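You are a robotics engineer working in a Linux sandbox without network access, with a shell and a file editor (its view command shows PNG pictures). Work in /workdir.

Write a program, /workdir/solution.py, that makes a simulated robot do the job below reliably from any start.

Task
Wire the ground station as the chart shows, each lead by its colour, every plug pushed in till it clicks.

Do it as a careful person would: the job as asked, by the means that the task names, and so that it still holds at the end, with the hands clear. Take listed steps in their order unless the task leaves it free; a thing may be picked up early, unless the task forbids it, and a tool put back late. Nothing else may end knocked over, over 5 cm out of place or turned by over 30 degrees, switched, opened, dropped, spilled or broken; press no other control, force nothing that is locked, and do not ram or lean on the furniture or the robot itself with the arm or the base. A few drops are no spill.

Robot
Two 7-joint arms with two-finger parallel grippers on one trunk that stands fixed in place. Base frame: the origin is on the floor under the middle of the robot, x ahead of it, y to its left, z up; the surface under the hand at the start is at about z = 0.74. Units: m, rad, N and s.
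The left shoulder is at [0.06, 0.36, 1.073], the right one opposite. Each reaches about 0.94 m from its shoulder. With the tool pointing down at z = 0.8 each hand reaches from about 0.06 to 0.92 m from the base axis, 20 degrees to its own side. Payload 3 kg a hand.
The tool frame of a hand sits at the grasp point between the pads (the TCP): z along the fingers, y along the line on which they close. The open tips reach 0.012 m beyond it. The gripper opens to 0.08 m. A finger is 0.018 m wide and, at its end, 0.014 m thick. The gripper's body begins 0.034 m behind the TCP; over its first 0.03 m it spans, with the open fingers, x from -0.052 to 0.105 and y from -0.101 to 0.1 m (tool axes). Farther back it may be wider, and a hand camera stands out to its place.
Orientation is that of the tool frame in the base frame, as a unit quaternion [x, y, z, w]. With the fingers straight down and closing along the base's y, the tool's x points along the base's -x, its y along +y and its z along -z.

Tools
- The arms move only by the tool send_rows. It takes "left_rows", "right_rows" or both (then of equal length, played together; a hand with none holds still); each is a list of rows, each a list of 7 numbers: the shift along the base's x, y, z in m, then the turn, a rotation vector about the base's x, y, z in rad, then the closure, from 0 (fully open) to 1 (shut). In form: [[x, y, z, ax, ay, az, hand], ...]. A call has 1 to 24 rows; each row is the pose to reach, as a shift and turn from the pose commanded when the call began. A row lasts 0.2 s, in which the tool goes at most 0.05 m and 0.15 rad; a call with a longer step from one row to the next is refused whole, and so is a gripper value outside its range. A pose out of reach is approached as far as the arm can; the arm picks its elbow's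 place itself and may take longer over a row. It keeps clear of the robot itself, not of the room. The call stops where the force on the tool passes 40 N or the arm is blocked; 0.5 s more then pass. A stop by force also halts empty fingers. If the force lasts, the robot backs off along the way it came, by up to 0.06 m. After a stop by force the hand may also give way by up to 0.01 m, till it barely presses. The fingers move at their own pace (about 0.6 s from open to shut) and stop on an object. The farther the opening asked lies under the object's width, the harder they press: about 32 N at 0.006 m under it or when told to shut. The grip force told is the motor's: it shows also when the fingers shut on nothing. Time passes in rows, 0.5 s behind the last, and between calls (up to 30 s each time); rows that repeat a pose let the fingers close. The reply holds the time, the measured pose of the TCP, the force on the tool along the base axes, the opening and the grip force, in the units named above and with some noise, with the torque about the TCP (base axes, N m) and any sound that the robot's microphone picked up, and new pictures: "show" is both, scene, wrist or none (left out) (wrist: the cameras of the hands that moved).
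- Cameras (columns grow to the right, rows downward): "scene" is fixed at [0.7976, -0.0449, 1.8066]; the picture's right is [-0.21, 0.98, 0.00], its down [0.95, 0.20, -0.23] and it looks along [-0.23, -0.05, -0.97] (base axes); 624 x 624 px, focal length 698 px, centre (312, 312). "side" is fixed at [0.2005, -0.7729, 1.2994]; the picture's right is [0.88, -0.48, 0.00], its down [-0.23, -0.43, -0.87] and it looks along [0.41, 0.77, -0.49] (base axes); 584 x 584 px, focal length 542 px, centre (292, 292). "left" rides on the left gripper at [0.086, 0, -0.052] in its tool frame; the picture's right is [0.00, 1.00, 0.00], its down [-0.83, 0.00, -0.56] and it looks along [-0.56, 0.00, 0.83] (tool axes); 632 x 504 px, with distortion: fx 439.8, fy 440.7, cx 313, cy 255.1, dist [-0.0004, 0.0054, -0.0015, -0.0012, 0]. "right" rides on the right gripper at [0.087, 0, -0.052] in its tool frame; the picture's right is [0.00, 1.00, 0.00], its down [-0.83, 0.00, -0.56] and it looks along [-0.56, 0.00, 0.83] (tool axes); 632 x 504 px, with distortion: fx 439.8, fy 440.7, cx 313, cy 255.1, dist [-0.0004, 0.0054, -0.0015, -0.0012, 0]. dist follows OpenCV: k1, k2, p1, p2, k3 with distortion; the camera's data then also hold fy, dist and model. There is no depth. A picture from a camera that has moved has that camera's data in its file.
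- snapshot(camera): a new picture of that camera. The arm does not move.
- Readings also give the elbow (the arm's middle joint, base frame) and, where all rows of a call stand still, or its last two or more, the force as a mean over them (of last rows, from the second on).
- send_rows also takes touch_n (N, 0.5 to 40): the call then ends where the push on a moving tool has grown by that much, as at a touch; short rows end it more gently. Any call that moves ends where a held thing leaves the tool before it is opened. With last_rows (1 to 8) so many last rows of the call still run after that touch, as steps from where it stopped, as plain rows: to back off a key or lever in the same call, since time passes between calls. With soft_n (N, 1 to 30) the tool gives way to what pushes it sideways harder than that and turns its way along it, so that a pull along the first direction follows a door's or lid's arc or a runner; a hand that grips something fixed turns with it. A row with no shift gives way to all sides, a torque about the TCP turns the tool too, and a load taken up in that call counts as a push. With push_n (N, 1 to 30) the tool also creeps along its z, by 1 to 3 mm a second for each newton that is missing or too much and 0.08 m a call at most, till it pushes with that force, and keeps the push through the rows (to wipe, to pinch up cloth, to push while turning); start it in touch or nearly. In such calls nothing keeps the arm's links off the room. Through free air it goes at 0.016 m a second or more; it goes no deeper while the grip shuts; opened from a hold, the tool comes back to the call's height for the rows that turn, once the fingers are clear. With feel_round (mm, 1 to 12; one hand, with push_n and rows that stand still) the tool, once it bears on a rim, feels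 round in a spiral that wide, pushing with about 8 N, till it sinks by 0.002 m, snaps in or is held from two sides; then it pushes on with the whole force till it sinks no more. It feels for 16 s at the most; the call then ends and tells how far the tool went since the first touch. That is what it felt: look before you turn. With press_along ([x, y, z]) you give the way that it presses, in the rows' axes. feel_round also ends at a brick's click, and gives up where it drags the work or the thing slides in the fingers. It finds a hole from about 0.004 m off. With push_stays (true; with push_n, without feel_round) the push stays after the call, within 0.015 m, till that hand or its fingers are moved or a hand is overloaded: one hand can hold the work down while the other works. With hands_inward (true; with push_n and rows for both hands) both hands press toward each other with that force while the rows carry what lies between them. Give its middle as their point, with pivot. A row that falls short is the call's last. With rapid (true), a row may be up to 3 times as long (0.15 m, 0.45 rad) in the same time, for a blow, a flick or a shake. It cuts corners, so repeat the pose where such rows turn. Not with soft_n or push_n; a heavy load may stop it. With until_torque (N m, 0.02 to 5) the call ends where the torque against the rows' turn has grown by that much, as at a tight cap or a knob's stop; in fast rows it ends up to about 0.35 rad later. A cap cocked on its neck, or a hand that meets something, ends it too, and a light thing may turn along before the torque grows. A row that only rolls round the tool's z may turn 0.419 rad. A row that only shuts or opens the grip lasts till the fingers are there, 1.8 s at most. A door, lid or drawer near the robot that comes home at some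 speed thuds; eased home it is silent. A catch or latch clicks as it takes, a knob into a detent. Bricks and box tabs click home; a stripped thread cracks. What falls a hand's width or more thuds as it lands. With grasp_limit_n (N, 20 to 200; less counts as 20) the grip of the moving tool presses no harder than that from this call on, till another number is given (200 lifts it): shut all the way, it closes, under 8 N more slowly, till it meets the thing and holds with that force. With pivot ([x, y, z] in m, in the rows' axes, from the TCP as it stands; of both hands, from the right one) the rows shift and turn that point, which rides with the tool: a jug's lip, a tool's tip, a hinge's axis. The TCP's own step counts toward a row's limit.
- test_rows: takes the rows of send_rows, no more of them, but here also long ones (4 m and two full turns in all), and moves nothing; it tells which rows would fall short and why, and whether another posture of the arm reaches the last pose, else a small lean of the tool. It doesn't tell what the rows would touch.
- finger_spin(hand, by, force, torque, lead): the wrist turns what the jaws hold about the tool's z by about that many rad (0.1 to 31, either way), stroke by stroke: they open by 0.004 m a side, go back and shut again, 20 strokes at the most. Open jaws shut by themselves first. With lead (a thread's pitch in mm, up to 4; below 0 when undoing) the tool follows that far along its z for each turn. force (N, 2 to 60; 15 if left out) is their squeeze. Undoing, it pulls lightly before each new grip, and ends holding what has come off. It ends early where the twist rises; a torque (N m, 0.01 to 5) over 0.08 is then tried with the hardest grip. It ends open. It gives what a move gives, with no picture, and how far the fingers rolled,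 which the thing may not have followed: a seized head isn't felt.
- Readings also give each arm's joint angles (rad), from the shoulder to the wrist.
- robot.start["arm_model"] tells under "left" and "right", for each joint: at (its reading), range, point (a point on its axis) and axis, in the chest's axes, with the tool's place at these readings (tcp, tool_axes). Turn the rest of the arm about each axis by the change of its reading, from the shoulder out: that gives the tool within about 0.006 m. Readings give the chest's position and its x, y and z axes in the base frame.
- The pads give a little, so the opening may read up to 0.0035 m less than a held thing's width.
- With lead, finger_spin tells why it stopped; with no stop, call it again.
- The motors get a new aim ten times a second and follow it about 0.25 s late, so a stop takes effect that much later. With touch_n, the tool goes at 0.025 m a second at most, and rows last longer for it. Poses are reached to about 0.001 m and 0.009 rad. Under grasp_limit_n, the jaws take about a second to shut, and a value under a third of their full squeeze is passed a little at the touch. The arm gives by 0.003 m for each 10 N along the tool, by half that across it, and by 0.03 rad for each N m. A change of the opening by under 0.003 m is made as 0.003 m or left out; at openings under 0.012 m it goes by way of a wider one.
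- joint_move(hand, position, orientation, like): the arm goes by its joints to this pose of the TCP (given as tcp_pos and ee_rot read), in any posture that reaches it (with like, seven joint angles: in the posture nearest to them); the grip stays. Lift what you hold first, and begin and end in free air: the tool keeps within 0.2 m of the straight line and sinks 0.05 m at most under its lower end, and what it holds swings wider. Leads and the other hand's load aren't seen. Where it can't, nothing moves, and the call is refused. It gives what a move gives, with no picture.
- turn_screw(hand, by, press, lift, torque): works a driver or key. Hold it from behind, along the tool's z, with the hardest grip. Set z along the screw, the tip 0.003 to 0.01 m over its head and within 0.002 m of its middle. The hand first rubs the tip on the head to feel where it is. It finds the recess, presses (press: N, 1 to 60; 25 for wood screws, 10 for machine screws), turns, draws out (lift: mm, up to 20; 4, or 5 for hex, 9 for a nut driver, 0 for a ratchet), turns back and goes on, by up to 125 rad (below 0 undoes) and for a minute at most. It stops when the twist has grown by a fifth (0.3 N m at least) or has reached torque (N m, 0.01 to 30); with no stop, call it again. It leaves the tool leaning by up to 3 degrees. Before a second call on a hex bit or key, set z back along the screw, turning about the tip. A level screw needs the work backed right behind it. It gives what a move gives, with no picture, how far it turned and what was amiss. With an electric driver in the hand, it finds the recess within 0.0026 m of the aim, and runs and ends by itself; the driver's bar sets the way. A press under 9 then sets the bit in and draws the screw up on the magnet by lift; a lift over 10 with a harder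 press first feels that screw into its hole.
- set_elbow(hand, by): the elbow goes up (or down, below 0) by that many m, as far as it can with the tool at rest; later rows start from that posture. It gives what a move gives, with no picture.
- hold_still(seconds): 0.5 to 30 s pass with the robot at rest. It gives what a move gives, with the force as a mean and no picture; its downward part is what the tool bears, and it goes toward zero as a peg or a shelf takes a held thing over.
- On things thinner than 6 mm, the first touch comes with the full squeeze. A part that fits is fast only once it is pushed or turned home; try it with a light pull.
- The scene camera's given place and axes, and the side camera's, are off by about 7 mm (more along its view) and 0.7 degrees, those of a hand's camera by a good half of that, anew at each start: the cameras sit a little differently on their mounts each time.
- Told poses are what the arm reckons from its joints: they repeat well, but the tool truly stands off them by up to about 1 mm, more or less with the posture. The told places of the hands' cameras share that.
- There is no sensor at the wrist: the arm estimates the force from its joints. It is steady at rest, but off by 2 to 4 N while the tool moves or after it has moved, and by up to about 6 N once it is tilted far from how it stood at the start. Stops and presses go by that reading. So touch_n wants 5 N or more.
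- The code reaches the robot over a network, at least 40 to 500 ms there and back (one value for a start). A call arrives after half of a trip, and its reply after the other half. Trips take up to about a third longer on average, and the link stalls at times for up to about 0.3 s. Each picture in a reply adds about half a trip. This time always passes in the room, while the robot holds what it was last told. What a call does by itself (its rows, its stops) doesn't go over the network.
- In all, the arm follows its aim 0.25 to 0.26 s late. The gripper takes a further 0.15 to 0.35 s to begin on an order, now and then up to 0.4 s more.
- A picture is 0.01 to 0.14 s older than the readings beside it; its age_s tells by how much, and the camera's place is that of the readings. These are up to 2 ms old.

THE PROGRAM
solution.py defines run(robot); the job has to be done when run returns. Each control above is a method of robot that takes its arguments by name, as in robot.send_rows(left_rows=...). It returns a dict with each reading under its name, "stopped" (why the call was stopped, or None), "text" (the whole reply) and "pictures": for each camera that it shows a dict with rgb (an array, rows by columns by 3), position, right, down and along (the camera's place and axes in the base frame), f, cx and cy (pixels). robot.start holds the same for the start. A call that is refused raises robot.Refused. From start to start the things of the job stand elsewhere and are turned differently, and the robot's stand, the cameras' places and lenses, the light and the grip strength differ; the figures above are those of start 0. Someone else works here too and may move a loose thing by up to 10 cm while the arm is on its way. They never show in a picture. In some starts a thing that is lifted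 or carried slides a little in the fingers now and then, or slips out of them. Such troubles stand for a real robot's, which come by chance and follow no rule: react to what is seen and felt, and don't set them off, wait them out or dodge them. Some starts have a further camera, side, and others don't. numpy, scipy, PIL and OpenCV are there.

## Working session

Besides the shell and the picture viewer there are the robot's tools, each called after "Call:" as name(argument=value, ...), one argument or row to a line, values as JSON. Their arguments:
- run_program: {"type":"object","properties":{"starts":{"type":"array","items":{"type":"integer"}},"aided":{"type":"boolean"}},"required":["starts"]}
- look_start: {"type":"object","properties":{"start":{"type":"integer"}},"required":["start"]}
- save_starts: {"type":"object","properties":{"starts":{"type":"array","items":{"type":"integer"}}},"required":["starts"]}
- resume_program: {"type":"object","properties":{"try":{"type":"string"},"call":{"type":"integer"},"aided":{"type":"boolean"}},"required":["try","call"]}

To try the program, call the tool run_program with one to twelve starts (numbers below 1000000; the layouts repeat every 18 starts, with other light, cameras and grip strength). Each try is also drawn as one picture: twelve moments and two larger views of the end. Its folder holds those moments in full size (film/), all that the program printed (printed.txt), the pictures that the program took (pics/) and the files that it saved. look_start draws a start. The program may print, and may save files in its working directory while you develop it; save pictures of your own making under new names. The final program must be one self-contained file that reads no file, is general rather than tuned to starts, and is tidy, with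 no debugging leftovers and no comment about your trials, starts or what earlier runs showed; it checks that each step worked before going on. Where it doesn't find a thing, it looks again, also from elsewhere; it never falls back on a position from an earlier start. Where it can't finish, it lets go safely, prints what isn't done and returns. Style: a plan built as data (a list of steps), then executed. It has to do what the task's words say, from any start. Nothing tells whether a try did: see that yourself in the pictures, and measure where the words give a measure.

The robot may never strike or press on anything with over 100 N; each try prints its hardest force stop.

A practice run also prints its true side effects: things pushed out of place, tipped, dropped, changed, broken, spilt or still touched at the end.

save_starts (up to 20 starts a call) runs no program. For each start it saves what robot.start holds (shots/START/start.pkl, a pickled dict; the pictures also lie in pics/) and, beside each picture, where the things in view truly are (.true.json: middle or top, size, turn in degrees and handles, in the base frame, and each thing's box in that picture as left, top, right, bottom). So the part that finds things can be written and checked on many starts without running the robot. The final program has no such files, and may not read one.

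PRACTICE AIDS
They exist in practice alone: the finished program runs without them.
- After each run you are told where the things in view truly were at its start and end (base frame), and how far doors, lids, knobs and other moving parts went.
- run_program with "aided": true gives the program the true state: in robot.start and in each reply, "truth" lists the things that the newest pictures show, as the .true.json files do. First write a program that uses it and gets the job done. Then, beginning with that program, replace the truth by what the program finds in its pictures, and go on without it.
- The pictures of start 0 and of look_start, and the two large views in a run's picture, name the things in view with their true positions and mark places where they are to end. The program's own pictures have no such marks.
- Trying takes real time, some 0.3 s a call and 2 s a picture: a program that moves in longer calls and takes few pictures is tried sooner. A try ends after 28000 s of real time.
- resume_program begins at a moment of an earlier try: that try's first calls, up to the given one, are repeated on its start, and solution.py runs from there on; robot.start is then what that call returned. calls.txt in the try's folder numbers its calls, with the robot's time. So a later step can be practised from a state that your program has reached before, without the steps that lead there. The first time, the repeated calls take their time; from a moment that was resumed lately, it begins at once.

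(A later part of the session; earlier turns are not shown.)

```bash
cd /workdir && cat src/e_leads.py src/f_raised.py src/g_grips.py
```

```text
# ---------------------------------------------------------------- leads

class Sight:
    """A view, with the pixels that each lead takes up and those where no loose lead could be seen."""

    def __init__(self, view, station, filled):
        self.view, self.station, self.found = view, station, {}
        image = view.balanced()
        hsv = cv2.cvtColor(image, cv2.COLOR_RGB2HSV)
        pixels = np.stack(np.meshgrid(*map(np.arange, image.shape[1::-1])), -1)
        spots = station.to_local(view.on_level(pixels, station.origin[2]))[..., :2]
        seated = [place(seat(station, socket), 1.25 * part) for socket in filled for part in PLUG_PARTS[:2]]
        self.hidden = (view.fingers(margin=2) | ((spots < TABLE[0]) | (spots > TABLE[1])).any(axis=2)
                       | view.station(station) | view.cover(seated, margin=1))
        self.masks = {colour: half_level(np.ptp(image, axis=2) * hue_mask(hsv, hue, span, 0.3), 0.07, 0.5)
                      for colour, (hue, span) in HUES.items()}
        level, pale = image.min(axis=2), hsv[..., 1] < 0.22
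        table = backdrop(level, pale & ~self.hidden & ~view.fingers(margin=10))
        self.masks["white"] = half_level((level / table - 1) * pale, 0.18, 0.3)
        self.leads = np.any(list(self.masks.values()), axis=0) & ~self.hidden
        self.pieces = {colour: stretches(mask & ~self.hidden) for colour, mask in self.masks.items()}

    def plugs(self, colour):
        if colour not in self.found:
            self.found[colour] = find_plugs(self, colour, self.station)
        return self.found[colour]

    def crossings(self, upper, lower):
        """The pixels at which one lead cuts another in two."""
        over = cv2.dilate((self.pieces[upper] > 0).astype(np.uint8), np.ones((9, 9), np.uint8))
        touching = self.pieces[lower] * over
        stubs = [np.argwhere(touching == number)[:, ::-1] for number in np.unique(touching) if number]
        for one, other in itertools.combinations(stubs, 2):
            gaps = distance_matrix(one, other)
            i, j = np.unravel_index(gaps.argmin(), gaps.shape)
            if gaps[i, j] < 45 and read(over, np.linspace(one[i], other[j], 12)).mean() > 0.9:
                yield (one[i] + other[j]) / 2

    def evidence(self, colour):
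        """Per pixel: 1 where this lead shows, -1 where the bare table does, else 0."""
        return np.where(self.hidden, 0, np.where(self.masks[colour], 1, self.leads - 1.0)).astype(np.float32)


def stretches(mask):
    """A picture in which each sizeable part of a mask has a number of its own, and the rest is 0."""
    _, labels, stats, _ = cv2.connectedComponentsWithStats(mask.astype(np.uint8))
    return np.where(stats[labels, cv2.CC_STAT_AREA] > 40, labels, 0)


def backdrop(level, usable):
    """The usual level around each pixel, from the usable pixels alone."""
    small, weight = level[::4, ::4], usable[::4, ::4].astype(np.float32) + 1e-4
    filling = cv2.GaussianBlur(small * weight, (0, 0), 10) / cv2.GaussianBlur(weight, (0, 0), 10)
    median = cv2.medianBlur(np.clip(255 * np.where(weight > 0.5, small, filling), 1, 255).astype(np.uint8), 41)
    return cv2.resize(median.astype(np.float32) / 255, level.shape[::-1])


def half_level(strength, least, share):
    """The pixels of a blurred patch that reach about half of its strength."""
    strength = strength.astype(np.float32)
    return (strength > least) & (strength > share * cv2.dilate(strength, np.ones((7, 7), np.uint8)))


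def place(plug, points):
    """Base coordinates of points on a plug, whose pose is (x, y, z, yaw, pitch) with the pin up for pitch > 0."""
    return np.asarray(points) @ Rotation.from_euler("ZY", [plug[3], -plug[4]]).as_matrix().T + plug[:3]


def plug_parts():
    """The body, the boot and the cable's first stretch, each as the points that span it."""
    rounding, turns = 0.0025, np.arange(16) * np.pi / 8
    a, b = grid(turns[:5], turns[:5]).T
    corner = (np.array([PLUG_HALF_LENGTH, PLUG_HALF_WIDTH, PLUG_HALF_WIDTH])
              + rounding * (np.column_stack([np.sin(a), np.cos(a) * np.cos(b), np.cos(a) * np.sin(b)]) - 1))
    body = (corner * grid(*[[-1, 1]] * 3)[:, None]).reshape(-1, 3)

    def ring(x, radius):
        return np.column_stack([np.full(16, x), radius * np.cos(turns), radius * np.sin(turns)])

    return (body, np.vstack([ring(-PLUG_HALF_LENGTH, 0.0047), ring(BOOT_END, 0.0031)]),
            np.vstack([ring(BOOT_END, CABLE_RADIUS), ring(BOOT_END - 0.012, CABLE_RADIUS)]))


PLUG_PARTS = plug_parts()


def plug_outline(view, plug):
    """The points of body and boot that make the plug's outline in a view."""
    solids = [place(plug, part) for part in PLUG_PARTS]
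    outline = []
    for index, count in enumerate((90, 60)):
        pixels = view.project(solids[index]).astype(np.float32)
        loop = cv2.convexHull(pixels, returnPoints=False)[:, 0]
        loop = np.append(loop, loop[0])
        run = np.append(0, np.cumsum(np.linalg.norm(np.diff(pixels[loop], axis=0), axis=1)))
        points = np.column_stack([np.interp(np.linspace(0, run[-1], count), run, coordinate)
                                  for coordinate in PLUG_PARTS[index][loop].T])
        inner = view.sample(view.cover(solids[:index] + solids[index + 1:]), place(plug, points))
        outline.append(points[inner < 0.5])
    return np.vstack(outline)


def fit_plug(sight, colour, guess, spread):
    """The plug's pose near a guess, and the share of its outline that the picture bears out."""
    view, own = sight.view, sight.masks[colour].astype(np.uint8)
    depth = cv2.distanceTransform(own, cv2.DIST_L2, 5) - cv2.distanceTransform(1 - own, cv2.DIST_L2, 5) + 0.5 - own
    depth = cv2.GaussianBlur(depth.astype(np.float32), (0, 0), 0.8)
    doubtful = cv2.dilate((sight.leads & (own == 0)).astype(np.uint8), np.ones((5, 5), np.uint8))
    millimetre = 0.001 * view.focal[0] / np.linalg.norm(guess[:3] - view.position)
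    # The sixth unknown is the width that blur adds to the outline.
    steps = np.diag(np.append(np.array([0.0003, 0.0003, 0.0003, 0.02, 0.02]) / spread, 1.0))
    change = np.zeros(6)

    def misses(change):
        return view.sample(depth, place(guess + spread * change[:5], points), outside=-20) - 0.3 * change[5]

    def residuals(change):
        miss = misses(change) / (0.5 + tolerance * millimetre)
        return np.append(0.8 * np.sign(miss) * np.sqrt(np.log1p(miss ** 2)), change)

    def slopes(change):
        return np.column_stack([(residuals(change + step) - residuals(change - step)) / (2 * step.max())
                                for step in steps])

    for tolerance in (1.5, 0.6, 0.2):
        plug = guess + spread * change[:5]
        outline = plug_outline(view, plug)
        points = outline[view.sample(doubtful, place(plug, outline), outside=1) == 0]
        if len(points) < 20:
            return plug, 0.0
        change = least_squares(residuals, change, slopes, max_nfev=10).x
    close = np.abs(misses(change)) < 0.8 + 0.3 * millimetre
    return guess + spread * change[:5], close.sum() / (0.5 * (len(points) + len(outline)))


# How far a plug is likely to be from a first guess: flat on the table, and propped up by a cable.
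LYING = np.array([0.01, 0.01, 0.001, 0.3, 0.04])
PROPPED = np.array([0.015, 0.015, 0.015, 0.3, 0.3])
# Points on a plug and around it, with what it counts for that they show its colour.
PLUG_PATTERN = ((grid(np.linspace(-0.010, 0.010, 6), [-0.0045, -0.003, 0.003, 0.0045], [0.0]), 1.0),
                (grid(np.linspace(-0.042, -0.016, 10), [0.0], [-0.001]), 0.5),
                (grid(np.linspace(-0.012, 0.012, 6), [-0.0125, 0.0125], [0.0]), -0.4),
                (grid(np.linspace(-0.040, -0.022, 5), [-0.008, 0.008], [0.0]), -0.3),
                (grid(np.linspace(0.021, 0.033, 4), [-0.005, -0.002, 0.002, 0.005], [0.0]), -0.4))


def find_plugs(sight, colour, station):
    """The loose plugs of a colour in a sight, each with a measure of how sure it is."""
    view, evidence = sight.view, sight.evidence(colour)
    own = np.maximum(evidence, 0)
    spots = grid(*[np.arange(*ends, 0.002) for ends in TABLE.T], [PLUG_HALF_WIDTH])
    spots = station.to_base(spots[(spots[:, 0] < -PLUG_HALF_WIDTH) | (np.abs(spots[:, 1]) > STATION_BOXES[0, 1, 1])])
    spots = spots[view.sample(evidence, spots, outside=-1) > -0.5]
    if len(spots):
        spots = spots[view.sample(own, spots[:, None] + grid(*[[-0.004, 0, 0.004]] * 2, [0])).mean(axis=1) > 0.4]
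    if not len(spots):
        return []
    yaws = deg(np.arange(-180, 180, 10))
    scores = np.zeros((len(spots), len(yaws)))
    for points, weight in PLUG_PATTERN:
        turned = np.array([place(np.array([0, 0, 0, yaw, 0]), points) for yaw in yaws])
        scores += weight * view.sample(evidence if weight > 0 else 2 * own, spots[:, None, None] + turned).mean(axis=2)
    found = []
    while scores.max() > 0.6 and len(found) < 5:
        spot, yaw = np.unravel_index(scores.argmax(), scores.shape)
        plug, seen = fit_plug(sight, colour, np.array([*spots[spot], yaws[yaw], 0.0]), LYING)
        found.append((plug, seen * scores.max() / 1.5))
        for along in (0.004, -0.006, -0.016):
            scores[np.linalg.norm(spots - place(plug, [along, 0, 0]), axis=1) < 0.009] = -1
        scores[np.linalg.norm(spots - spots[spot], axis=1) < 0.006] = -1
    return distinct([(plug, sure) for plug, sure in found if sure > 0.3])


def distinct(found):
    """The surest of each group of findings that lie in one place, the surest first."""
    kept = []
    for plug, sure in sorted(found, key=lambda finding: -finding[1]):
        if all(np.linalg.norm(plug[:2] - other[:2]) > 0.011 for other, _ in kept):
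            kept.append((plug, sure))
    return kept


class Scene:
    """What several sights show of the leads. Where they differ, the first is believed."""

    def __init__(self, sights, station):
        self.sights, self.station = sights, station

    def plugs(self, colour):
        return distinct([finding for sight in self.sights for finding in sight.plugs(colour)])

    def course(self, colour):
        """Points along a lead, as (u, v)."""
        points = [sight.view.on_level(np.argwhere(sight.pieces[colour])[:, ::-1], self.station.origin[2] + 0.003)
                  for sight in self.sights]
        return np.unique(np.round(self.station.to_local(np.vstack(points))[:, :2] / 0.006), axis=0) * 0.006

    def crossings(self, upper, lower):
        """The places where one lead lies on another, as (u, v)."""
        return [self.station.to_local(sight.view.on_level(pixel, self.station.origin[2] + 0.005))[:2]
                for sight in self.sights for pixel in sight.crossings(upper, lower)]

    def tail(self, colour, plug):
        """The cable behind a plug, for as far as it can be followed, as poses that face the plug."""
        images = [(sight.view, sight.evidence(colour), sight.hidden) for sight in self.sights[::-1]]
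        stride, bends = 0.008, grid(np.linspace(-0.3, 0.3, 9), np.linspace(-0.16, 0.16, 9))
        poses = [np.array([*place(plug, [BOOT_END, 0, 0])[:2], self.station.origin[2] + 0.003, plug[3], 0.0])]
        while len(poses) < 26:
            yaws = poses[-1][3] + bends[:, :1] + bends[:, 1:] * np.arange(8)
            ways = np.stack([np.cos(yaws), np.sin(yaws), 0 * yaws], -1)
            line = poses[-1][:3] - stride / 2 * np.cumsum(ways, axis=1)
            points = line + np.array([-0.0012, 0, 0.0012])[:, None, None, None] * np.cross(UP, ways)
            support = np.zeros(points.shape[:-1])
            for view, evidence, hidden in images:
                support = np.where(view.sample(hidden, points, outside=1) > 0, support, view.sample(evidence, points))
            score = support.mean(axis=0) @ np.linspace(1.5, 0.5, 8) / 8 - np.abs(bends) @ [0.3, 0.6]
            best = score.argmax()
            if score[best] < -0.15:
                break
            poses.append(np.array([*line[best, 1], yaws[best, 2], 0.0]))
        return poses[1:]

    def clutter(self, colour, plug, tail):
        """A test that tells of points whether every sight has a lead there, other than this plug and its tail."""
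        stretch = grid([-0.006, 0.010], [-0.003, 0.003], [-0.002, 0.005])
        own = [place(plug, 1.1 * part) for part in PLUG_PARTS] + [place(pose, stretch) for pose in tail]
        images = []
        for sight in self.sights:
            others = sight.leads & ~(sight.view.cover(own, margin=3) & sight.masks[colour])
            others = cv2.morphologyEx(others.astype(np.uint8), cv2.MORPH_OPEN, np.ones((2, 2), np.uint8))
            images.append((sight.view, np.where(sight.hidden, 0.5, cv2.dilate(others, np.ones((3, 3), np.uint8)))
                           .astype(np.float32)))

        def taken(points):
            seen = np.array([view.sample(image, points, outside=0.5) for view, image in images])
            return (seen.min(axis=0) > 0.45) & (seen.max(axis=0) > 0.55)

        return taken


# ---------------------------------------------------------------- plugs off the table

# How far a plug is likely to be from where it is expected, in the fingers and in a socket.
HELD = np.array([0.002, 0.0007, 0.002, 0.04, 0.1])
SEATED = np.array([0.002, 0.0015, 0.0, 0.04, 0.0])
WELL_SEEN = 0.045


def slopes_of(image, blur):
    """An image's rise along its columns and rows."""
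    return np.stack(np.gradient(cv2.GaussianBlur(image.astype(np.float32), (0, 0), blur))[::-1], -1)


def plug_edges(view, plug):
    """Points on a plug's edges as seen from behind, each with the way to its brighter side in the picture."""
    points = [plug_outline(view, plug)]
    shape = view.cover([place(plug, part) for part in PLUG_PARTS[:2]])
    ways = [view.sample(slopes_of(shape, 2), place(plug, points[0]))]
    # The boot's side is darker than the faces that look backward at its two ends.
    for ring, outward in ((PLUG_PARTS[1][:9], 1), (PLUG_PARTS[1][16:25], -1)):
        points.append(np.column_stack([np.interp(np.linspace(0.5, 7.5, 22), range(9), axis) for axis in ring.T]))
        pixels = view.project(place(plug, points[-1]))
        across = np.gradient(pixels, axis=0)[:, ::-1] * [1, -1]
        ways.append(outward * across * np.sign(((pixels - pixels[[0, -1]].mean(axis=0)) * across).sum(axis=1))[:, None])
    ways = np.vstack(ways)
    return np.vstack(points), ways / np.maximum(np.linalg.norm(ways, axis=1), 1e-9)[:, None]


def fit_raised_plug(view, colour, guess, spread):
    """The pose of a plug that is held or stands in a socket, and how well the picture's edges bear it out."""
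    image = view.balanced()
    if colour == "white":
        strength = image.min(axis=2)
    else:
        hue, span = HUES[colour]
        strength = np.ptp(image, axis=2) * hue_mask(cv2.cvtColor(image, cv2.COLOR_RGB2HSV), hue, span + 8, 0.15)
    scale = cv2.GaussianBlur(cv2.dilate(strength, np.ones((15, 15), np.uint8)), (0, 0), 4)[..., None] + 0.05
    coarse, fine = (blur * slopes_of(strength, blur) / scale for blur in (2.0, 1.0))

    def pose(change):
        return np.array([*place(guess, spread[:3] * change[:3]), *(guess + spread * change)[3:]])

    def doubt(change):
        return 0.0012 * np.log1p(change ** 2).sum(axis=-1)

    def misfit(change, points, ways):
        return doubt(change) - (view.sample(fine, place(pose(change), points)) * ways).sum(axis=1).mean()

    starts = []
    shifts = grid(np.arange(-5, 5.1), [-1, 0, 1], np.arange(-5, 5.1, 0.5) if spread[2] else [0], [0], [0])
    for turn in np.outer(np.arange(-5, 5.1, 0.5), np.eye(5)[spread.argmax()]):
        changes, turned = shifts + turn, pose(turn)
        points, ways = plug_edges(view, turned)
        moved = place(turned, points) + place(guess, spread[:3] * changes[:, None, :3]) - guess[:3]
        scores = (view.sample(coarse, moved) * ways).sum(axis=2).mean(axis=1) - doubt(changes)
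        starts.append((scores.max(), changes[scores.argmax()]))
    fits = []
    for _, change in sorted(starts, key=lambda start: -start[0])[:3]:
        for _ in range(2):
            fit = minimize(misfit, change, plug_edges(view, pose(change)), "Nelder-Mead",
                           options={"initial_simplex": change + 0.3 * np.eye(6, 5, -1), "xatol": 0.01})
            change = fit.x
        fits.append(fit)
    best = min(fits, key=lambda fit: fit.fun)
    return pose(best.x), doubt(best.x) - best.fun


# ---------------------------------------------------------------- reach, room and grips

# The hand in its tool frame: the nearly shut fingers and their roots, the body, the flange and the camera.
HAND_SKIN = np.vstack([box_skin([-0.009, -0.030, -0.008], [0.009, 0.030, 0.012]),
                       box_skin([-0.011, -0.046, -0.036], [0.011, 0.046, -0.016]),
                       box_skin([-0.022, -0.101, -0.050], [0.022, 0.101, -0.035]),
                       box_skin([-0.032, -0.104, -0.100], [0.032, 0.104, -0.050]),
                       box_skin([-0.052, -0.045, -0.130], [0.045, 0.045, -0.043], 0.009),
                       box_skin([0.062, -0.022, -0.085], [0.106, 0.022, -0.034])])
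FINGER_TIP = 0.012
GRIP_OPENING = 0.024
SHOULDERS = {hand: np.array([0.06, 0.36 * SIDE[hand], 1.073]) for hand in HANDS}
LONGEST_STRETCH, TIGHTEST_FOLD = 0.70, 0.32
PARKED = {hand: np.array([0.42, 0.50 * SIDE[hand], 1.10, 0.0, deg(-10)]) for hand in HANDS}

# `offset` is how far behind the middle of the plug's body the lead is held. The shut fingers come down at `entry`,
# which lies beside `pose` where a raised cable has to be pushed away first. A direct grip can go on to the socket.
Grip = namedtuple("Grip", "cost hand plug offset pose entry opening direct crowded")


def turn_for(hand, yaw):
    """The same heading, as the yaw that suits a hand's wrist."""
    return wrap(yaw + SIDE[hand] * deg(30)) - SIDE[hand] * deg(30)


def strain(hand, pose):
    """A cost for how far a pose stretches or folds the arm; infinite if it is out of reach."""
    wrist = pose[:3] - 0.207 * tool_axes(*pose[3:])[:, 2] - SHOULDERS[hand]
    radius, outward = np.hypot(*wrist[:2]), SIDE[hand] * pose[1]
    stretch = np.hypot(radius - 0.088, wrist[2])
    twist = SIDE[hand] * (pose[3] - np.arctan2(wrist[1], wrist[0]))
    if stretch > LONGEST_STRETCH or not deg(-195) < twist < deg(97) or outward < -0.22:
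        return np.inf
    return 3 * max(stretch - 0.6, 0) + 40 * max(TIGHTEST_FOLD - radius, 0) + max(0.1 - outward, 0)


def parking_strain(station, hand):
    """The strain of taking a plug that lies at each parking spot."""
    return np.array([strain(hand, station.pose(u, v, 0.015, 0, deg(3))) for u, v, _ in PARKING])


def clearance(station, boxes, pose):
    """The gap between the hand and the nearest of these boxes."""
    points = station.to_local(HAND_SKIN @ tool_axes(*pose[3:]).T + pose[:3])
    points = points[points[:, 0] > boxes[:, 0, 0].min() - 0.01, None]
    return np.maximum(boxes[:, 0] - points, points - boxes[:, 1]).max(axis=2).min(initial=0.01)


def obstacles(filled):
    """The station's boxes, with those of the plugs in these sockets and of their cables' stiff beginnings."""
    return np.array([*STATION_BOXES, *[[[-length, socket.v - half, 0.0], [0.0, socket.v + half, SOCKET_HEIGHT + half]]
                                       for socket in filled for length, half in ((0.040, 0.006), (0.056, 0.002))]])


def seat(station, socket, depth=0.0):
    """A plug's pose on a socket's axis: home, or this far short of that."""
    return station.pose(-PLUG_HALF_LENGTH - depth, socket.v, SOCKET_HEIGHT)


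def raised(pose, height):
    return pose + [0, 0, height, 0, 0]


def moved(pose, forward, left=0.0):
    """A pose shifted along and across its own heading."""
    return pose + [*(forward * heading(pose[3]) + left * heading(pose[3] + np.pi / 2)), 0, 0]


def grip_poses(station, plug, tail):
    """Ways to take a lead by a plug or its tail, as (cost, offset, hand pose, opening, whether it faces the pin)."""
    floor = station.origin[2]
    on_body = max(floor, plug[2] - PLUG_HALF_WIDTH - 0.004), ((0.0025, 0.0), (0.0055, 0.3)), (0, 18, -18), GRIP_OPENING
    on_tail = floor, ((0.0008, 0.0),), (0, 18, -18, 36, -36), 0.016
    places = [(cost, offset, moved(plug, -offset), *on_body)
              for offset, cost in ((0.002, 0), (0.007, 0.2), (0.012, 0.6))]
    places += [(2.6 + 0.08 * index, 0.032 + 0.008 * index, tail[index], *on_tail) for index in range(1, len(tail) - 1)]
    for cost, offset, spot, level, heights, skews, opening in places:
        for (tip, tip_cost), skew, pitch, flip in itertools.product(heights, deg(skews), deg([3, 11]), (0, np.pi)):
            z = level + tip + FINGER_TIP * np.cos(pitch) + 0.009 * np.sin(pitch)
            pose = np.array([*spot[:2], z, wrap(spot[3] + skew + flip), pitch])
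            yield (cost + tip_cost + 2.3 * (abs(skew) + pitch), offset, pose, opening + 0.016 * abs(np.tan(skew)),
                   offset < PLUG_HALF_LENGTH and not flip)


def straddles(grip, plugs):
    """Whether one of these plugs would be under or between the open fingers."""
    body = grid(np.linspace(-0.020, PLUG_HALF_LENGTH, 8), [-0.005, 0.005], [0.0])
    room = [0.010, grip.opening / 2 + 0.015, np.inf]
    return any((np.abs(Frame(grip.pose[:3], grip.pose[3]).to_local(place(plug, body))) < room).all(axis=1).any()
               for plug in plugs)


def crowding(taken, station, grip):
    """Poses to come down at, each with a cost for other cables that would get between the fingers or under them."""
    floor, half = station.origin[2], grip.opening / 2
    tip = grip.pose[2] - FINGER_TIP - floor
    hover = max(grip.plug[2] - floor, PLUG_HALF_WIDTH) + 0.0095 if grip.offset < 0.045 else 0.009
    along = np.linspace(-0.011, 0.011, 8)

    def share(at, across, heights):
        points = Frame(np.array([*at[:2], floor]), at[3]).to_base(grid(along, across, heights))
        return taken(points.reshape(-1, len(heights), 3)).any(axis=1).mean()

    between = np.linspace(-half - 0.001, half + 0.001, 10)
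    under = np.outer([-1, 1], half + np.linspace(0.002, 0.015, 5)).ravel()
    low = (30 * share(grip.pose, between, [tip + 0.003, hover - 0.002])
           + (40 if tip < 0.004 else 6) * share(grip.pose, under, [max(tip + 0.002, 0.0028)]))
    for aside in (0.0, 0.010, -0.010, 0.020, -0.020, 0.028, -0.028):
        entry = raised(moved(grip.pose, 0, aside), hover - tip)
        high = 20 * share(entry, np.linspace(-0.016, 0.016, 12), np.arange(hover + 0.002, 0.046, 0.004))
        yield low + high + 25 * abs(aside), entry


def held_plug(grip, pose):
    """Where a plug that was taken by its body is, with the hand at this pose, if it hasn't slipped."""
    hand = np.array([*pose[:4], pose[4] - grip.pose[4] + grip.plug[4]])
    return np.array([*place(hand, [grip.offset, 0, grip.plug[2] - grip.pose[2]]), *hand[3:]])


def hand_pose_for(pose, plug, goal):
    """The hand pose that brings a held plug to a level goal. A slight tilt stays, with the pin's tip on line."""
    turned = pose + [0, 0, 0, wrap(goal[3] - pose[3]), -np.sign(plug[4]) * max(abs(plug[4]) - deg(1), 0)]
    tip = [PLUG_HALF_LENGTH + 0.012, 0, 0]
    held = (place(plug, tip) - pose[:3]) @ tool_axes(*pose[3:])
    turned[:3] = place(goal, tip) - tool_axes(*turned[3:]) @ held
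    return turned
```

```bash
cd /workdir && cat src/h_order.py src/m_arms.py src/z_main.py src/dev.py
```

```text
# ---------------------------------------------------------------- the order of the work

# Where a plug may be laid down, as (u, v, yaw).
PARKING = grid(np.arange(-0.26, -0.09, 0.02), np.arange(-0.47, 0.48, 0.013), [0.0])


def mates(wiring):
    """For each socket, the one that takes the other end of the same lead."""
    return {socket: other for socket, other in itertools.permutations(wiring, 2) if wiring[socket] == wiring[other]}


def loop(socket, other):
    """Where the cable from one socket to another comes to lie, as (u, v)."""
    span, t = other.v - socket.v, np.linspace(0, 1, 80)
    depth = np.sqrt(max(0.58 - 3.2 * span ** 2, 0))
    return np.column_stack([-0.04 - depth * t * (1 - t), socket.v + span * t * t * (3 - 2 * t)])


def covering(spots, cable):
    """How likely a loop, which may swing to either side, is to come down on or around these spots."""
    us, vs = cable[np.argsort(cable[:, 1])].T
    inside = spots[:, 0] > np.interp(spots[:, 1], vs, us, np.inf, np.inf)
    gaps = distance_matrix(spots[:, :2] * [1, 0.33], cable * [1, 0.33]).min(axis=1)
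    return np.maximum(inside, np.interp(gaps, [0.01, 0.036], [1, 0]) ** 2)


def cramping(spots):
    """A cost for plugs at these spots lying too near the station for the hand to be turned to them."""
    u, _, yaw = spots.T
    return np.interp(u + 0.104 * np.sin(np.clip(np.abs(yaw) - deg(12), 0, np.pi / 2)), [-0.048, -0.032], [0, 4])


def burial(spots, cable):
    """A cost for the plug at the beginning of a loop, and its half of the loop, being in the way at these spots."""
    half = cable[:len(cable) // 2]
    nearness = np.exp(-(np.linalg.norm(spots[:, None, :2] - half, axis=2) / 0.025) ** 2)
    beside = np.interp(np.abs(spots[:, 1] - cable[0, 1]), [0.045, 0.065], [1, 0])
    return ((nearness * np.interp(half[:, 0], [-0.17, -0.07], [1.5, 2.5])).max(axis=1)
            + beside * np.interp(spots[:, 0], [-0.075, -0.05], [0, 2.5]))


def dragged(spots, socket):
    """Where plugs at these spots are drawn to, and how they turn, when their other end goes into a socket."""
    anchor = np.array([-0.12, socket.v])
    way = spots[:, :2] - anchor
    length = np.linalg.norm(way, axis=1)
    return np.column_stack([anchor + way * (0.38 / np.maximum(length, 0.38))[:, None],
                            np.maximum(np.abs(spots[:, 2]), np.interp(length, [0.28, 0.38], [0, deg(70)]))])


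def twisting(lead):
    """A cost for a plug lying only this far on its own side of the plug at the other end."""
    return np.clip(3 - 55 * lead, 0, 3)


def closeness(goal):
    """A cost for each parking spot's distance from a goal."""
    return 20 * np.linalg.norm(PARKING[:, :2] - goal, axis=1)


# A cable that lies on a plug or close behind it: a socket of its lead, the crossing as (u, v, yaw), and the way to
# move it so that the plug comes free, as (u, v).
Cover = namedtuple("Cover", "socket crossing way")


class Layout:
    """How the leads lie, and what it would cost to bring each loose plug to its socket.

    A plug that is carried over a cable which lies on its own lead hooks the two together, and they pull
    at each other the more, the farther apart they belong. So leads go from the top down, and a plug that
    would be buried or fenced in by an earlier lead is laid aside first.

    A plug's costs are arrays over its places: first where it lies, then each parking spot.
    """

    def __init__(self, scene, plugs, wiring):
        self.wiring, self.mate = wiring, mates(wiring)
        self.spots = {socket: np.array([*scene.station.to_local(plug[:3])[:2], wrap(plug[3] - scene.station.yaw)])
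                      for socket, plug in plugs.items()}
        self.loose = {wiring[socket] for socket in plugs}
        self.courses = {colour: course for colour in COLOURS if len(course := scene.course(colour))}
        self.stacked = {(upper, lower): places for upper, lower in itertools.permutations(self.courses, 2)
                        if lower in self.loose and (places := scene.crossings(upper, lower))}
        self.covers = {socket: cover for socket in self.spots if (cover := self.cover(socket))}
        self.hindrance, self.parking = functools.cache(self.hindrance), functools.cache(self.parking)

    def around(self, colour, place, radius):
        """The points of a lead near a place, from that place."""
        points = self.courses[colour] - place
        return points[np.linalg.norm(points, axis=1) < radius]

    def cover(self, socket):
        """The cable that could be lifted off a socket's plug with a short move, if there is one."""
        colour, spot, ahead = self.wiring[socket], self.spots[socket][:2], heading(self.spots[socket][2])[:2]
        tip = spot + (PLUG_HALF_LENGTH + PIN_LENGTH[socket.kind]) * ahead
        for other, upper in self.wiring.items():
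            for place in self.stacked.get((upper, colour), []):
                along = (place - spot) @ ahead
                near, own = self.around(upper, place, 0.025), self.around(colour, place, 0.06)
                normal, course = np.linalg.eigh(near.T @ near)[1].T
                normal *= np.sign((tip - place) @ normal)
                depth, behind = (tip - place) @ normal, own[own @ ahead < -0.02] @ normal
                # Near the station, the cables that are in hang over the table.
                if (-0.07 < along < 0.02 and np.linalg.norm(place - spot - along * ahead) < 0.018 and depth < 0.05
                        and (behind + 0.006).sum() < 0 and (upper in self.loose or place[0] < -0.15)):
                    return Cover(other, (*place, np.arctan2(course[1], course[0])), normal * (depth + 0.04))
        return None

    def pinning(self, socket, upper):
        """How firmly a lead holds down a socket's lead: 0 if not at all, 1 if it can't simply be lifted off."""
        if (upper, self.wiring[socket]) not in self.stacked:
            return 0.0
        covers = [self.covers[end] for end in (socket, self.mate[socket]) if end in self.covers]
        return 0.3 if any(self.wiring[cover.socket] == upper for cover in covers) else 1.0

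    def tied(self, socket, upper):
        """Whether a plug can't be moved at all without disturbing a lead that lies on its own."""
        return self.pinning(socket, upper) == 1 and any(np.linalg.norm(place - self.spots[socket][:2]) < 0.15
                                                        for place in self.stacked[upper, self.wiring[socket]])

    def places(self, socket):
        return np.vstack([self.spots[socket], PARKING])

    def in_the_way(self, colour, starts, ends):
        """Whether a lead lies on the straight ways between these points."""
        ways = starts + np.linspace(0.1, 1, 40)[:, None, None] * (ends - starts)
        return cKDTree(self.courses[colour]).query(ways)[0].min(axis=0) < 0.007

    def apart(self, socket, other):
        """Whether two sockets' leads belong side by side, with neither reaching across the other."""
        spans = np.sort([[end.v, self.mate[end].v] for end in (socket, other)])
        return spans[:, 0].max() > spans[:, 1].min()

    def hooking(self, socket, end):
        """A cost for a socket's lead being hooked to the cable that comes out of another socket."""
        low, high = sorted([socket.v, self.mate[socket].v])
        return 0.8 + 25 * max(low - end.v, end.v - high, 0) + 4 * self.apart(socket, end)

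    def hindrance(self, socket, end):
        """What the cable for the socket `end` adds to the cost of wiring a socket.

        The first is for while it lies loose, the second for once it is in, and the third for once it is in
        and the socket's plug has been dragged along by its other end.
        """
        colour, upper, cable = self.wiring[socket], self.wiring[end], loop(end, self.mate[end])
        places, lying, tangle = self.places(socket), 0.0, 0.0
        vs = places[:, 1]
        if pinning := self.pinning(socket, upper):
            hooked = self.in_the_way(upper, places[:, :2], np.array([-0.06, socket.v]))
            lying = pinning * (0.4 + hooked * (1 + min(self.hooking(socket, leg) for leg in (end, self.mate[end])) / 2))
        if upper != colour:
            # A bight slides out from under a loop, so only the line between a lead's two plugs counts.
            line = np.linspace(places[0], (places[0] + self.spots.get(self.mate[socket], places[0])) / 2, 8)
            under = np.append(covering(line, cable).max(), covering(PARKING, cable))
            tangle = under * (0.2 + self.hooking(socket, end) * ((vs - end.v) * (socket.v - end.v) < 0))
        if end in self.spots and self.apart(socket, end):
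            beyond = vs - self.spots[end][1]
            tangle[1:] += 2 * ((beyond * (vs - end.v) < 0) | (beyond * beyond[0] < 0))[1:]
        return lying, tangle + burial(places, cable), tangle + burial(dragged(places, self.mate[socket]), cable)

    def hardship(self, socket, filled):
        """The cost of wiring a socket when these are filled."""
        places, drawn = self.places(socket), self.mate[socket] in filled
        return (cramping(dragged(places, self.mate[socket]) if drawn else places)
                + sum(self.hindrance(socket, end)[(end in filled) * (1 + drawn)] for end in SOCKETS))

    def parking(self, socket, gone=frozenset()):
        """The cost of bringing a socket's plug to each parking spot, once the leads of some colours are gone."""
        colour, spot = self.wiring[socket], self.spots[socket][:2]
        cost = 5 * np.linalg.norm(PARKING[:, :2] - spot, axis=1) + 25 * np.maximum(-0.22 - PARKING[:, 0], 0)
        for other, course in self.courses.items():
            if other not in (colour, *gone):
                cost += 2.5 * np.exp(-(cKDTree(course).query(PARKING[:, :2])[0] / 0.025) ** 2)
                crossing = self.in_the_way(other, spot, PARKING[:, :2])
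                if pinning := self.pinning(socket, other):
                    cost += 4 * pinning * crossing + (other in self.loose) * (4 if self.tied(socket, other) else 0.5)
                elif other in self.loose and (colour, other) not in self.stacked:
                    cost += 2 * crossing
        return cost

    def handing_over(self, socket, filled):
        """The cost of each parking spot for a plug that is to be taken anew there and wired next."""
        other = self.mate[socket]
        lead = (PARKING[:, 1] - self.spots[other][1]) * np.sign(socket.v - other.v) if other in self.spots else 1.0
        return self.parking(socket) + self.hardship(socket, filled)[1:] + twisting(lead)

    def order(self, filled, moving):
        """The leads in the best order, each as its empty sockets in order and the spots to lay its plugs aside at.

        `moving` gives for each socket a further cost of laying its plug aside at each parking spot.
        """
        def move(socket, done):
            # A lead is moved only after the ones on top of it are in, and that doesn't undo what their loops do to it.
            above = [end for end in done - filled if self.tied(socket, self.wiring[end])]
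            return np.append(0, moving[socket] + self.parking(socket, frozenset(map(self.wiring.get, above)))
                             + sum(self.hindrance(socket, end)[1][0] for end in (*filled, *above)))

        def effort(sockets, done):
            found = [socket for socket in sockets if socket in self.spots]
            costs = [move(socket, done) + self.hardship(socket, done.union(sockets[:sockets.index(socket)]))
                     for socket in found]
            table = costs[0] if found else np.zeros(1)
            if len(found) == 2:
                side, (first, second) = np.sign(found[0].v - found[1].v), (self.places(end)[:, 1] for end in found)
                table = (table[:, None] + twisting(side * (first[:, None] - second))
                         + costs[1] + twisting(side * (found[0].v - second)))
            chosen = zip(found, np.unravel_index(table.argmin(), table.shape))
            return (table.min() + 0.2 * (len(sockets) - len(found)) * (len(SOCKETS) - len(done)),
                    {socket: tuple(PARKING[index - 1, :2]) for socket, index in chosen if index})

        @functools.cache
        def best(done):
            empty = [socket for socket in SOCKETS if socket not in done]
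            begun = [(socket,) for socket in empty if self.mate[socket] in done]
            choices = []
            for sockets in begun or [(socket, self.mate[socket]) for socket in empty]:
                (cost, goals), (later, rest) = effort(sockets, done), best(done.union(sockets))
                choices.append((cost + later, ((sockets, goals), *rest)))
            return min(choices, key=lambda choice: choice[0], default=(0.0, ()))

        return best(frozenset(filled))[1]

    def stages(self, filled, moving):
        """The same order, each lead with the other leads that have to be laid aside by then, plug by plug."""
        stages = []
        for sockets, goals in self.order(filled, moving):
            free = max((index + 1 for index, (ends, _) in enumerate(stages)
                        for socket in goals if self.tied(socket, self.wiring[ends[0]])), default=0)
            stages.append((sockets, []))
            due = next((moves for ends, moves in stages[free:] for socket, end in itertools.product(goals, ends)
                        if self.hindrance(socket, end)[1][0] > 0.3), stages[-1][1])
            # The plug that moves away from the other goes first.
            due.append(sorted(goals.items(), key=lambda move: ((self.spots[move[0]][1] - move[1][1])
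                                                               * (move[0].v - self.mate[move[0]].v))))
        return stages

    def clasps(self):
        """Plugs that unhook two leads which belong apart, each with the place between the other's plugs to lay it."""
        for (upper, lower), places in self.stacked.items():
            own, others = ([end for end in self.spots if self.wiring[end] == colour] for colour in (upper, lower))
            # Of the two, the one that lies on top nearest to the plugs can be lifted off the other.
            foremost = max(u for u, _ in places) > max(u for u, _ in self.stacked.get((lower, upper), [(np.inf, 0)]))
            if foremost and own and len(others) == 2 and self.apart(own[0], others[0]):
                middle = np.mean([self.spots[end][:2] for end in others], axis=0)
                yield min(own, key=lambda end: np.linalg.norm(self.spots[end][:2] - middle)), tuple(middle)


# ---------------------------------------------------------------- arms

class Arms:
    """Moves the two hands along paths of poses and keeps the newest readings."""

    ROW_TIME, ROW_TURN, CALL_ROWS = 0.2, 0.11, 24

    def __init__(self, robot):
        self.robot = robot
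        self.reply = robot.start
        self.mount = {hand: np.zeros(6) for hand in HANDS}
        self.closure = {hand: 1 - min(self.opening(hand), OPEN) / OPEN for hand in HANDS}
        self.pose = {hand: np.zeros(5) for hand in HANDS}
        self.aim = {}
        for hand in HANDS:
            self.adopt_reading(hand, 0.0)

    def tcp(self, hand):
        return np.asarray(self.reply[f"{hand}_tcp_pos"], float)

    def axes(self, hand):
        return Rotation.from_quat(self.reply[f"{hand}_ee_rot"]).as_matrix()

    def force(self, hand):
        return np.asarray(self.reply[f"{hand}_force"], float)

    def opening(self, hand):
        return self.reply[f"{hand}_width"]

    def heard_click(self):
        return any(sound in str(self.reply.get("heard")) for sound in ("snap", "click"))

    def view(self, hand):
        if hand not in self.reply.get("pictures", {}):
            self.reply = {**self.reply, "pictures": self.robot.snapshot(camera=hand)["pictures"]}
        return View(self.reply, hand, self.mount[hand])

    def reading(self, hand, near_yaw):
        """The measured pose, with its yaw in the turn nearest to the one given."""
        axes = self.axes(hand)
        yaw = near_yaw + wrap(np.arctan2(-axes[0, 1], axes[1, 1]) - near_yaw)
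        return np.array([*self.tcp(hand), yaw, np.arctan2(axes[:, 2] @ heading(yaw), -axes[2, 2])])

    def adopt_reading(self, hand, near_yaw):
        self.pose[hand] = self.reading(hand, near_yaw)
        self.aim[hand] = self.axes(hand)

    def send(self, poses, **options):
        """Play one call of poses for each hand named; tell why it was stopped, if it was."""
        for hand, path in poses.items():
            options[f"{hand}_rows"] = [
                [*map(float, pose[:3] - self.pose[hand][:3]),
                 *map(float, Rotation.from_matrix(tool_axes(*pose[3:]) @ self.aim[hand].T).as_rotvec()),
                 float(self.closure[hand])] for pose in path]
        self.reply = self.robot.send_rows(**options)
        # Rows count from the commanded pose. Where the hand isn't there, the reading is the better guess of it.
        for hand, path in poses.items():
            goal, axes = path[-1], tool_axes(*path[-1][3:])
            if (self.reply["stopped"] or np.linalg.norm(self.tcp(hand) - goal[:3]) > 0.0014
                    or Rotation.from_matrix(self.axes(hand) @ axes.T).magnitude() > 0.015):
                self.adopt_reading(hand, (self.pose[hand][3] + goal[3]) / 2)
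            else:
                self.pose[hand], self.aim[hand] = goal.copy(), axes
        return self.reply["stopped"]

    def spread(self, hand, waypoints, speed):
        """The poses, one a row, that lead a hand through the waypoints."""
        poses, last = [], self.pose[hand]
        for goal in waypoints:
            change = goal - last
            count = int(np.ceil(max(np.linalg.norm(change[:3]) / (speed * self.ROW_TIME),
                                    np.linalg.norm(change[3:]) / self.ROW_TURN, 1e-6)))
            poses += [last + change * (i + 1) / count for i in range(count)]
            last = goal
        return poses

    def move(self, paths, speed=0.2, look=False, rest=1, **options):
        """Lead each hand named through its waypoints; tell why that was stopped, if it was."""
        poses = {hand: self.spread(hand, waypoints, speed) for hand, waypoints in paths.items()}
        count = max(map(len, poses.values())) + rest
        poses = {hand: path + [path[-1]] * (count - len(path)) for hand, path in poses.items()}
        for first in range(0, count, self.CALL_ROWS):
            show = {"show": "wrist"} if look and first + self.CALL_ROWS >= count else {}
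            stopped = self.send({hand: path[first:first + self.CALL_ROWS] for hand, path in poses.items()},
                                **show, **options)
            for hand, path in poses.items():
                miss = self.pose[hand] - path[:first + self.CALL_ROWS][-1]
                if np.linalg.norm(miss[:3]) > 0.008 or np.linalg.norm(miss[3:]) > 0.03:
                    stopped = stopped or "the hand fell short"
            if stopped:
                return stopped
        return None

    def feel(self, hand, waypoints, limit=10, look=False):
        """Lead a hand slowly through waypoints, as far as it meets less than that force; tell whether it got through."""
        return not self.move({hand: waypoints}, speed=0.06, look=look, touch_n=limit)

    def unwind(self, hand, pose):
        """Bring an arm that has wound itself up to a pose in free air, in its first posture; tell whether it had."""
        if np.abs(self.reply[f"{hand}_joint angles"])[[2, 4]].max() < 0.9:
            return False
        self.reply = self.robot.joint_move(
            hand=hand, position=pose[:3].tolist(), like=list(self.robot.start[f"{hand}_joint angles"]),
            orientation=Rotation.from_matrix(tool_axes(*pose[3:])).as_quat().tolist())
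        self.adopt_reading(hand, pose[3])
        return True

    def set_opening(self, hand, opening):
        """Set the opening that the fingers go to during the next move."""
        self.closure[hand] = 1 - opening / OPEN

    def grip(self, hand, opening):
        """Bring the fingers to an opening, with the hand at rest."""
        self.set_opening(hand, opening)
        self.move({hand: [self.pose[hand]]}, rest=2)


# ---------------------------------------------------------------- the plan

Step = namedtuple("Step", "action arguments", defaults=[()])
SETTING_UP = (Step("locate_station"), Step("calibrate_cameras"), Step("study_chart"))
LOOK = Step("survey", (COLOURS,))
MOST_STEPS, MOST_FAILURES = 120, 3


def purpose(step):
    return step.action, step.arguments[:1]


def make_plan(job, failures):
    """The steps that fill every empty socket, from how the leads last lay, with the looks that check the work."""
    groups = [[Step("reseat", (socket,)) for socket in job.loose]]
    for sockets, leads in job.stages():
        asides = [[Step("lay_aside", move) for move in moves] for moves in leads]
        for group in (*asides, [Step("wire", (socket,)) for socket in sockets]):
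            covered = job.covered([step.arguments[0] for step in group])
            groups += [[Step("uncover", (socket,)) for socket in covered], group]
    groups = [[step for step in group if failures[purpose(step)] < MOST_FAILURES] for group in groups]
    return [step for group in groups if group for step in (*group, LOOK)] + [Step("inspect")]


def execute(job, step):
    """Carry out a step; tell whether it worked."""
    try:
        getattr(job, step.action)(*step.arguments)
    except (Trouble, job.arms.robot.Refused) as trouble:
        print(f"Step {step.action} failed: {trouble}")
        return False
    return True


def run(robot):
    job, failures = Job(robot), Counter()
    plan = [LOOK] if all(execute(job, step) for step in SETTING_UP) else []
    for _ in range(MOST_STEPS):
        if not plan:
            break
        step = plan.pop(0)
        if not execute(job, step):
            failures[purpose(step)] += 1
            plan = [LOOK] if failures[purpose(step)] <= MOST_FAILURES else []
        elif step == LOOK:
            # Leads move one another, so the rest of the plan is made anew from each look at the table.
            plan = make_plan(job, failures)
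    job.withdraw()
    missing = [socket.name for socket in SOCKETS if socket not in job.filled]
    print("Not wired: " + ", ".join(missing) if missing else "All plugs are in.")



import pickle as _pickle, time as _time, builtins as _b, traceback as _tb
_real_run = run
class _Logged:
    def __init__(s, robot):
        s._r = robot; s.start = robot.start; s.Refused = robot.Refused
        s.log = [("start", {}, s.pack(robot.start))]
    def pack(s, rep):
        rep = dict(rep)
        if "pictures" in rep:
            rep["pictures"] = {c: {**v, "rgb": cv2.imencode(".png", np.asarray(v["rgb"]))[1]} for c, v in rep["pictures"].items()}
        return rep
    def __getattr__(s, name):
        f = getattr(s._r, name)
        def call(**kw):
            rep = f(**kw)
            s.log.append((name, kw, s.pack(rep)))
            if rep.get("stopped") or rep.get("heard"):
                print("   <", str(rep.get("stopped"))[:150], rep.get("heard"))
            for h in HANDS:
                if np.linalg.norm(rep.get(h + "_force", 0)) > 26: print("   F", h, rep[h + "_force"])
            return rep
        return call
_events = []
def _fmt(job, x):
    st = job.station.get("left")
    if isinstance(x, Socket): return f"#{SOCKETS.index(x)}{job.wiring.get(x, '')}"
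    if isinstance(x, Grip): return f"G({x.cost:.1f} {x.hand} {_fmt(job, x.pose)} off{x.offset*1000:.0f} {'D' if x.direct else 'shift'}{' crowded' if x.crowded else ''}{' side' if np.linalg.norm((x.entry - x.pose)[:2]) > 0.01 else ''})"
    if isinstance(x, dict): return " ".join(_fmt(job, k) + _fmt(job, v) for k, v in x.items())
    if isinstance(x, np.ndarray) and x.shape == (5,):
        l = st.to_local(x[:3]) * 1000
        return f"[{l[0]:.1f} {l[1]:.1f} {l[2]:.1f} {np.degrees(x[3]):.0f}° {np.degrees(x[4]):.1f}°]"
    if isinstance(x, (tuple, list, set, frozenset)): return "(" + " ".join(filter(None, (_fmt(job, y) for y in x))) + ")"
    if isinstance(x, Scene) or callable(x) or isinstance(x, np.ndarray): return ""
    if isinstance(x, float): return f"{x:.4f}"
    return str(x)
def _wrap(name, r):
    f = getattr(Job, name)
    def g(job, *a, **k):
        c0 = len(r.log)
        if name in ("wire", "lay_aside", "reseat", "uncover"): print(name.upper().replace("LAY_ASIDE", "DRAW_BACK"), *[np.round(x, 2) for x in a[1:]], _fmt(job, a[0]))
        out = f(job, *a, **k)
        if name == "survey": out_, out = out, dict(job.plugs)
        if name not in ("wire", "lay_aside", "reseat", "uncover"): print(" ", name, "->", _fmt(job, out))
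        plain = lambda xs: [tuple(x) if isinstance(x, (Grip, Socket)) else {SOCKETS.index(k): v for k, v in x.items()} if isinstance(x, dict) else [SOCKETS.index(k) for k in x] if isinstance(x, (set, frozenset, list)) and all(isinstance(k, Socket) for k in x) else x for x in xs if not (isinstance(x, Scene) or callable(x))]
        _events.append((name, c0, len(r.log), plain(a), plain(out if type(out) is tuple else [out]),
                        {h: (job.arms.mount[h], job.station[h].origin, job.station[h].yaw) for h in job.station}, [SOCKETS.index(s) for s in job.filled]))
        return out_ if name == "survey" else out
    setattr(Job, name, g)
def run(robot):
    r = _Logged(robot)
    out = open("trace.txt", "w")
    lines = []
    def p(*a, **k):
        _b.print(f"[{len(r.log)-1} {r.log[-1][2].get('time_s')}]", *a, file=out, flush=True)
        lines.append(" ".join(map(str, a)))
    globals()["print"] = p
    np.set_printoptions(precision=4, suppress=True, linewidth=200)
    for name in _TRACED:
        if hasattr(Job, name): _wrap(name, r)
    t = _time.time()
    try:
        _real_run(r)
    except BaseException:
        p(_tb.format_exc()); raise
    finally:
        _pickle.dump(r.log, open("log.pkl", "wb")); _pickle.dump(_events, open("events.pkl", "wb"))
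        _b.print(f"real {_time.time()-t:.0f}s cpu {_time.process_time():.0f}s;", lines[-1][:200] if lines else "", "| robot", r.log[-1][2].get("time_s"))
_TRACED = "wire lay_aside reseat uncover survey choose_grip look_closely take free_spot shift carry measure_held put_back push_home inspect".split()
_fit = fit_raised_plug
def fit_raised_plug(view, colour, guess, spread):
    p, s = _fit(view, colour, guess, spread)
    if spread is HELD: print("    held", ((p - guess) * [1e3, 1e3, 1e3, 57, 57]).round(1), round(s, 3))
    return p, s
_plan = make_plan
def make_plan(job, failures):
    plan = _plan(job, failures)
    print("PLAN", " ".join(a[0] + ">" + b[0] for a, b in job.layout.stacked), *[f"cover{SOCKETS.index(k)}" for k in job.layout.covers], "|", " ".join(s.action[0].replace("w", "").replace("l", "d") + (_fmt(job, s.arguments[0])[1:3] if s.arguments else "") for s in plan if s != LOOK))
    return plan
```

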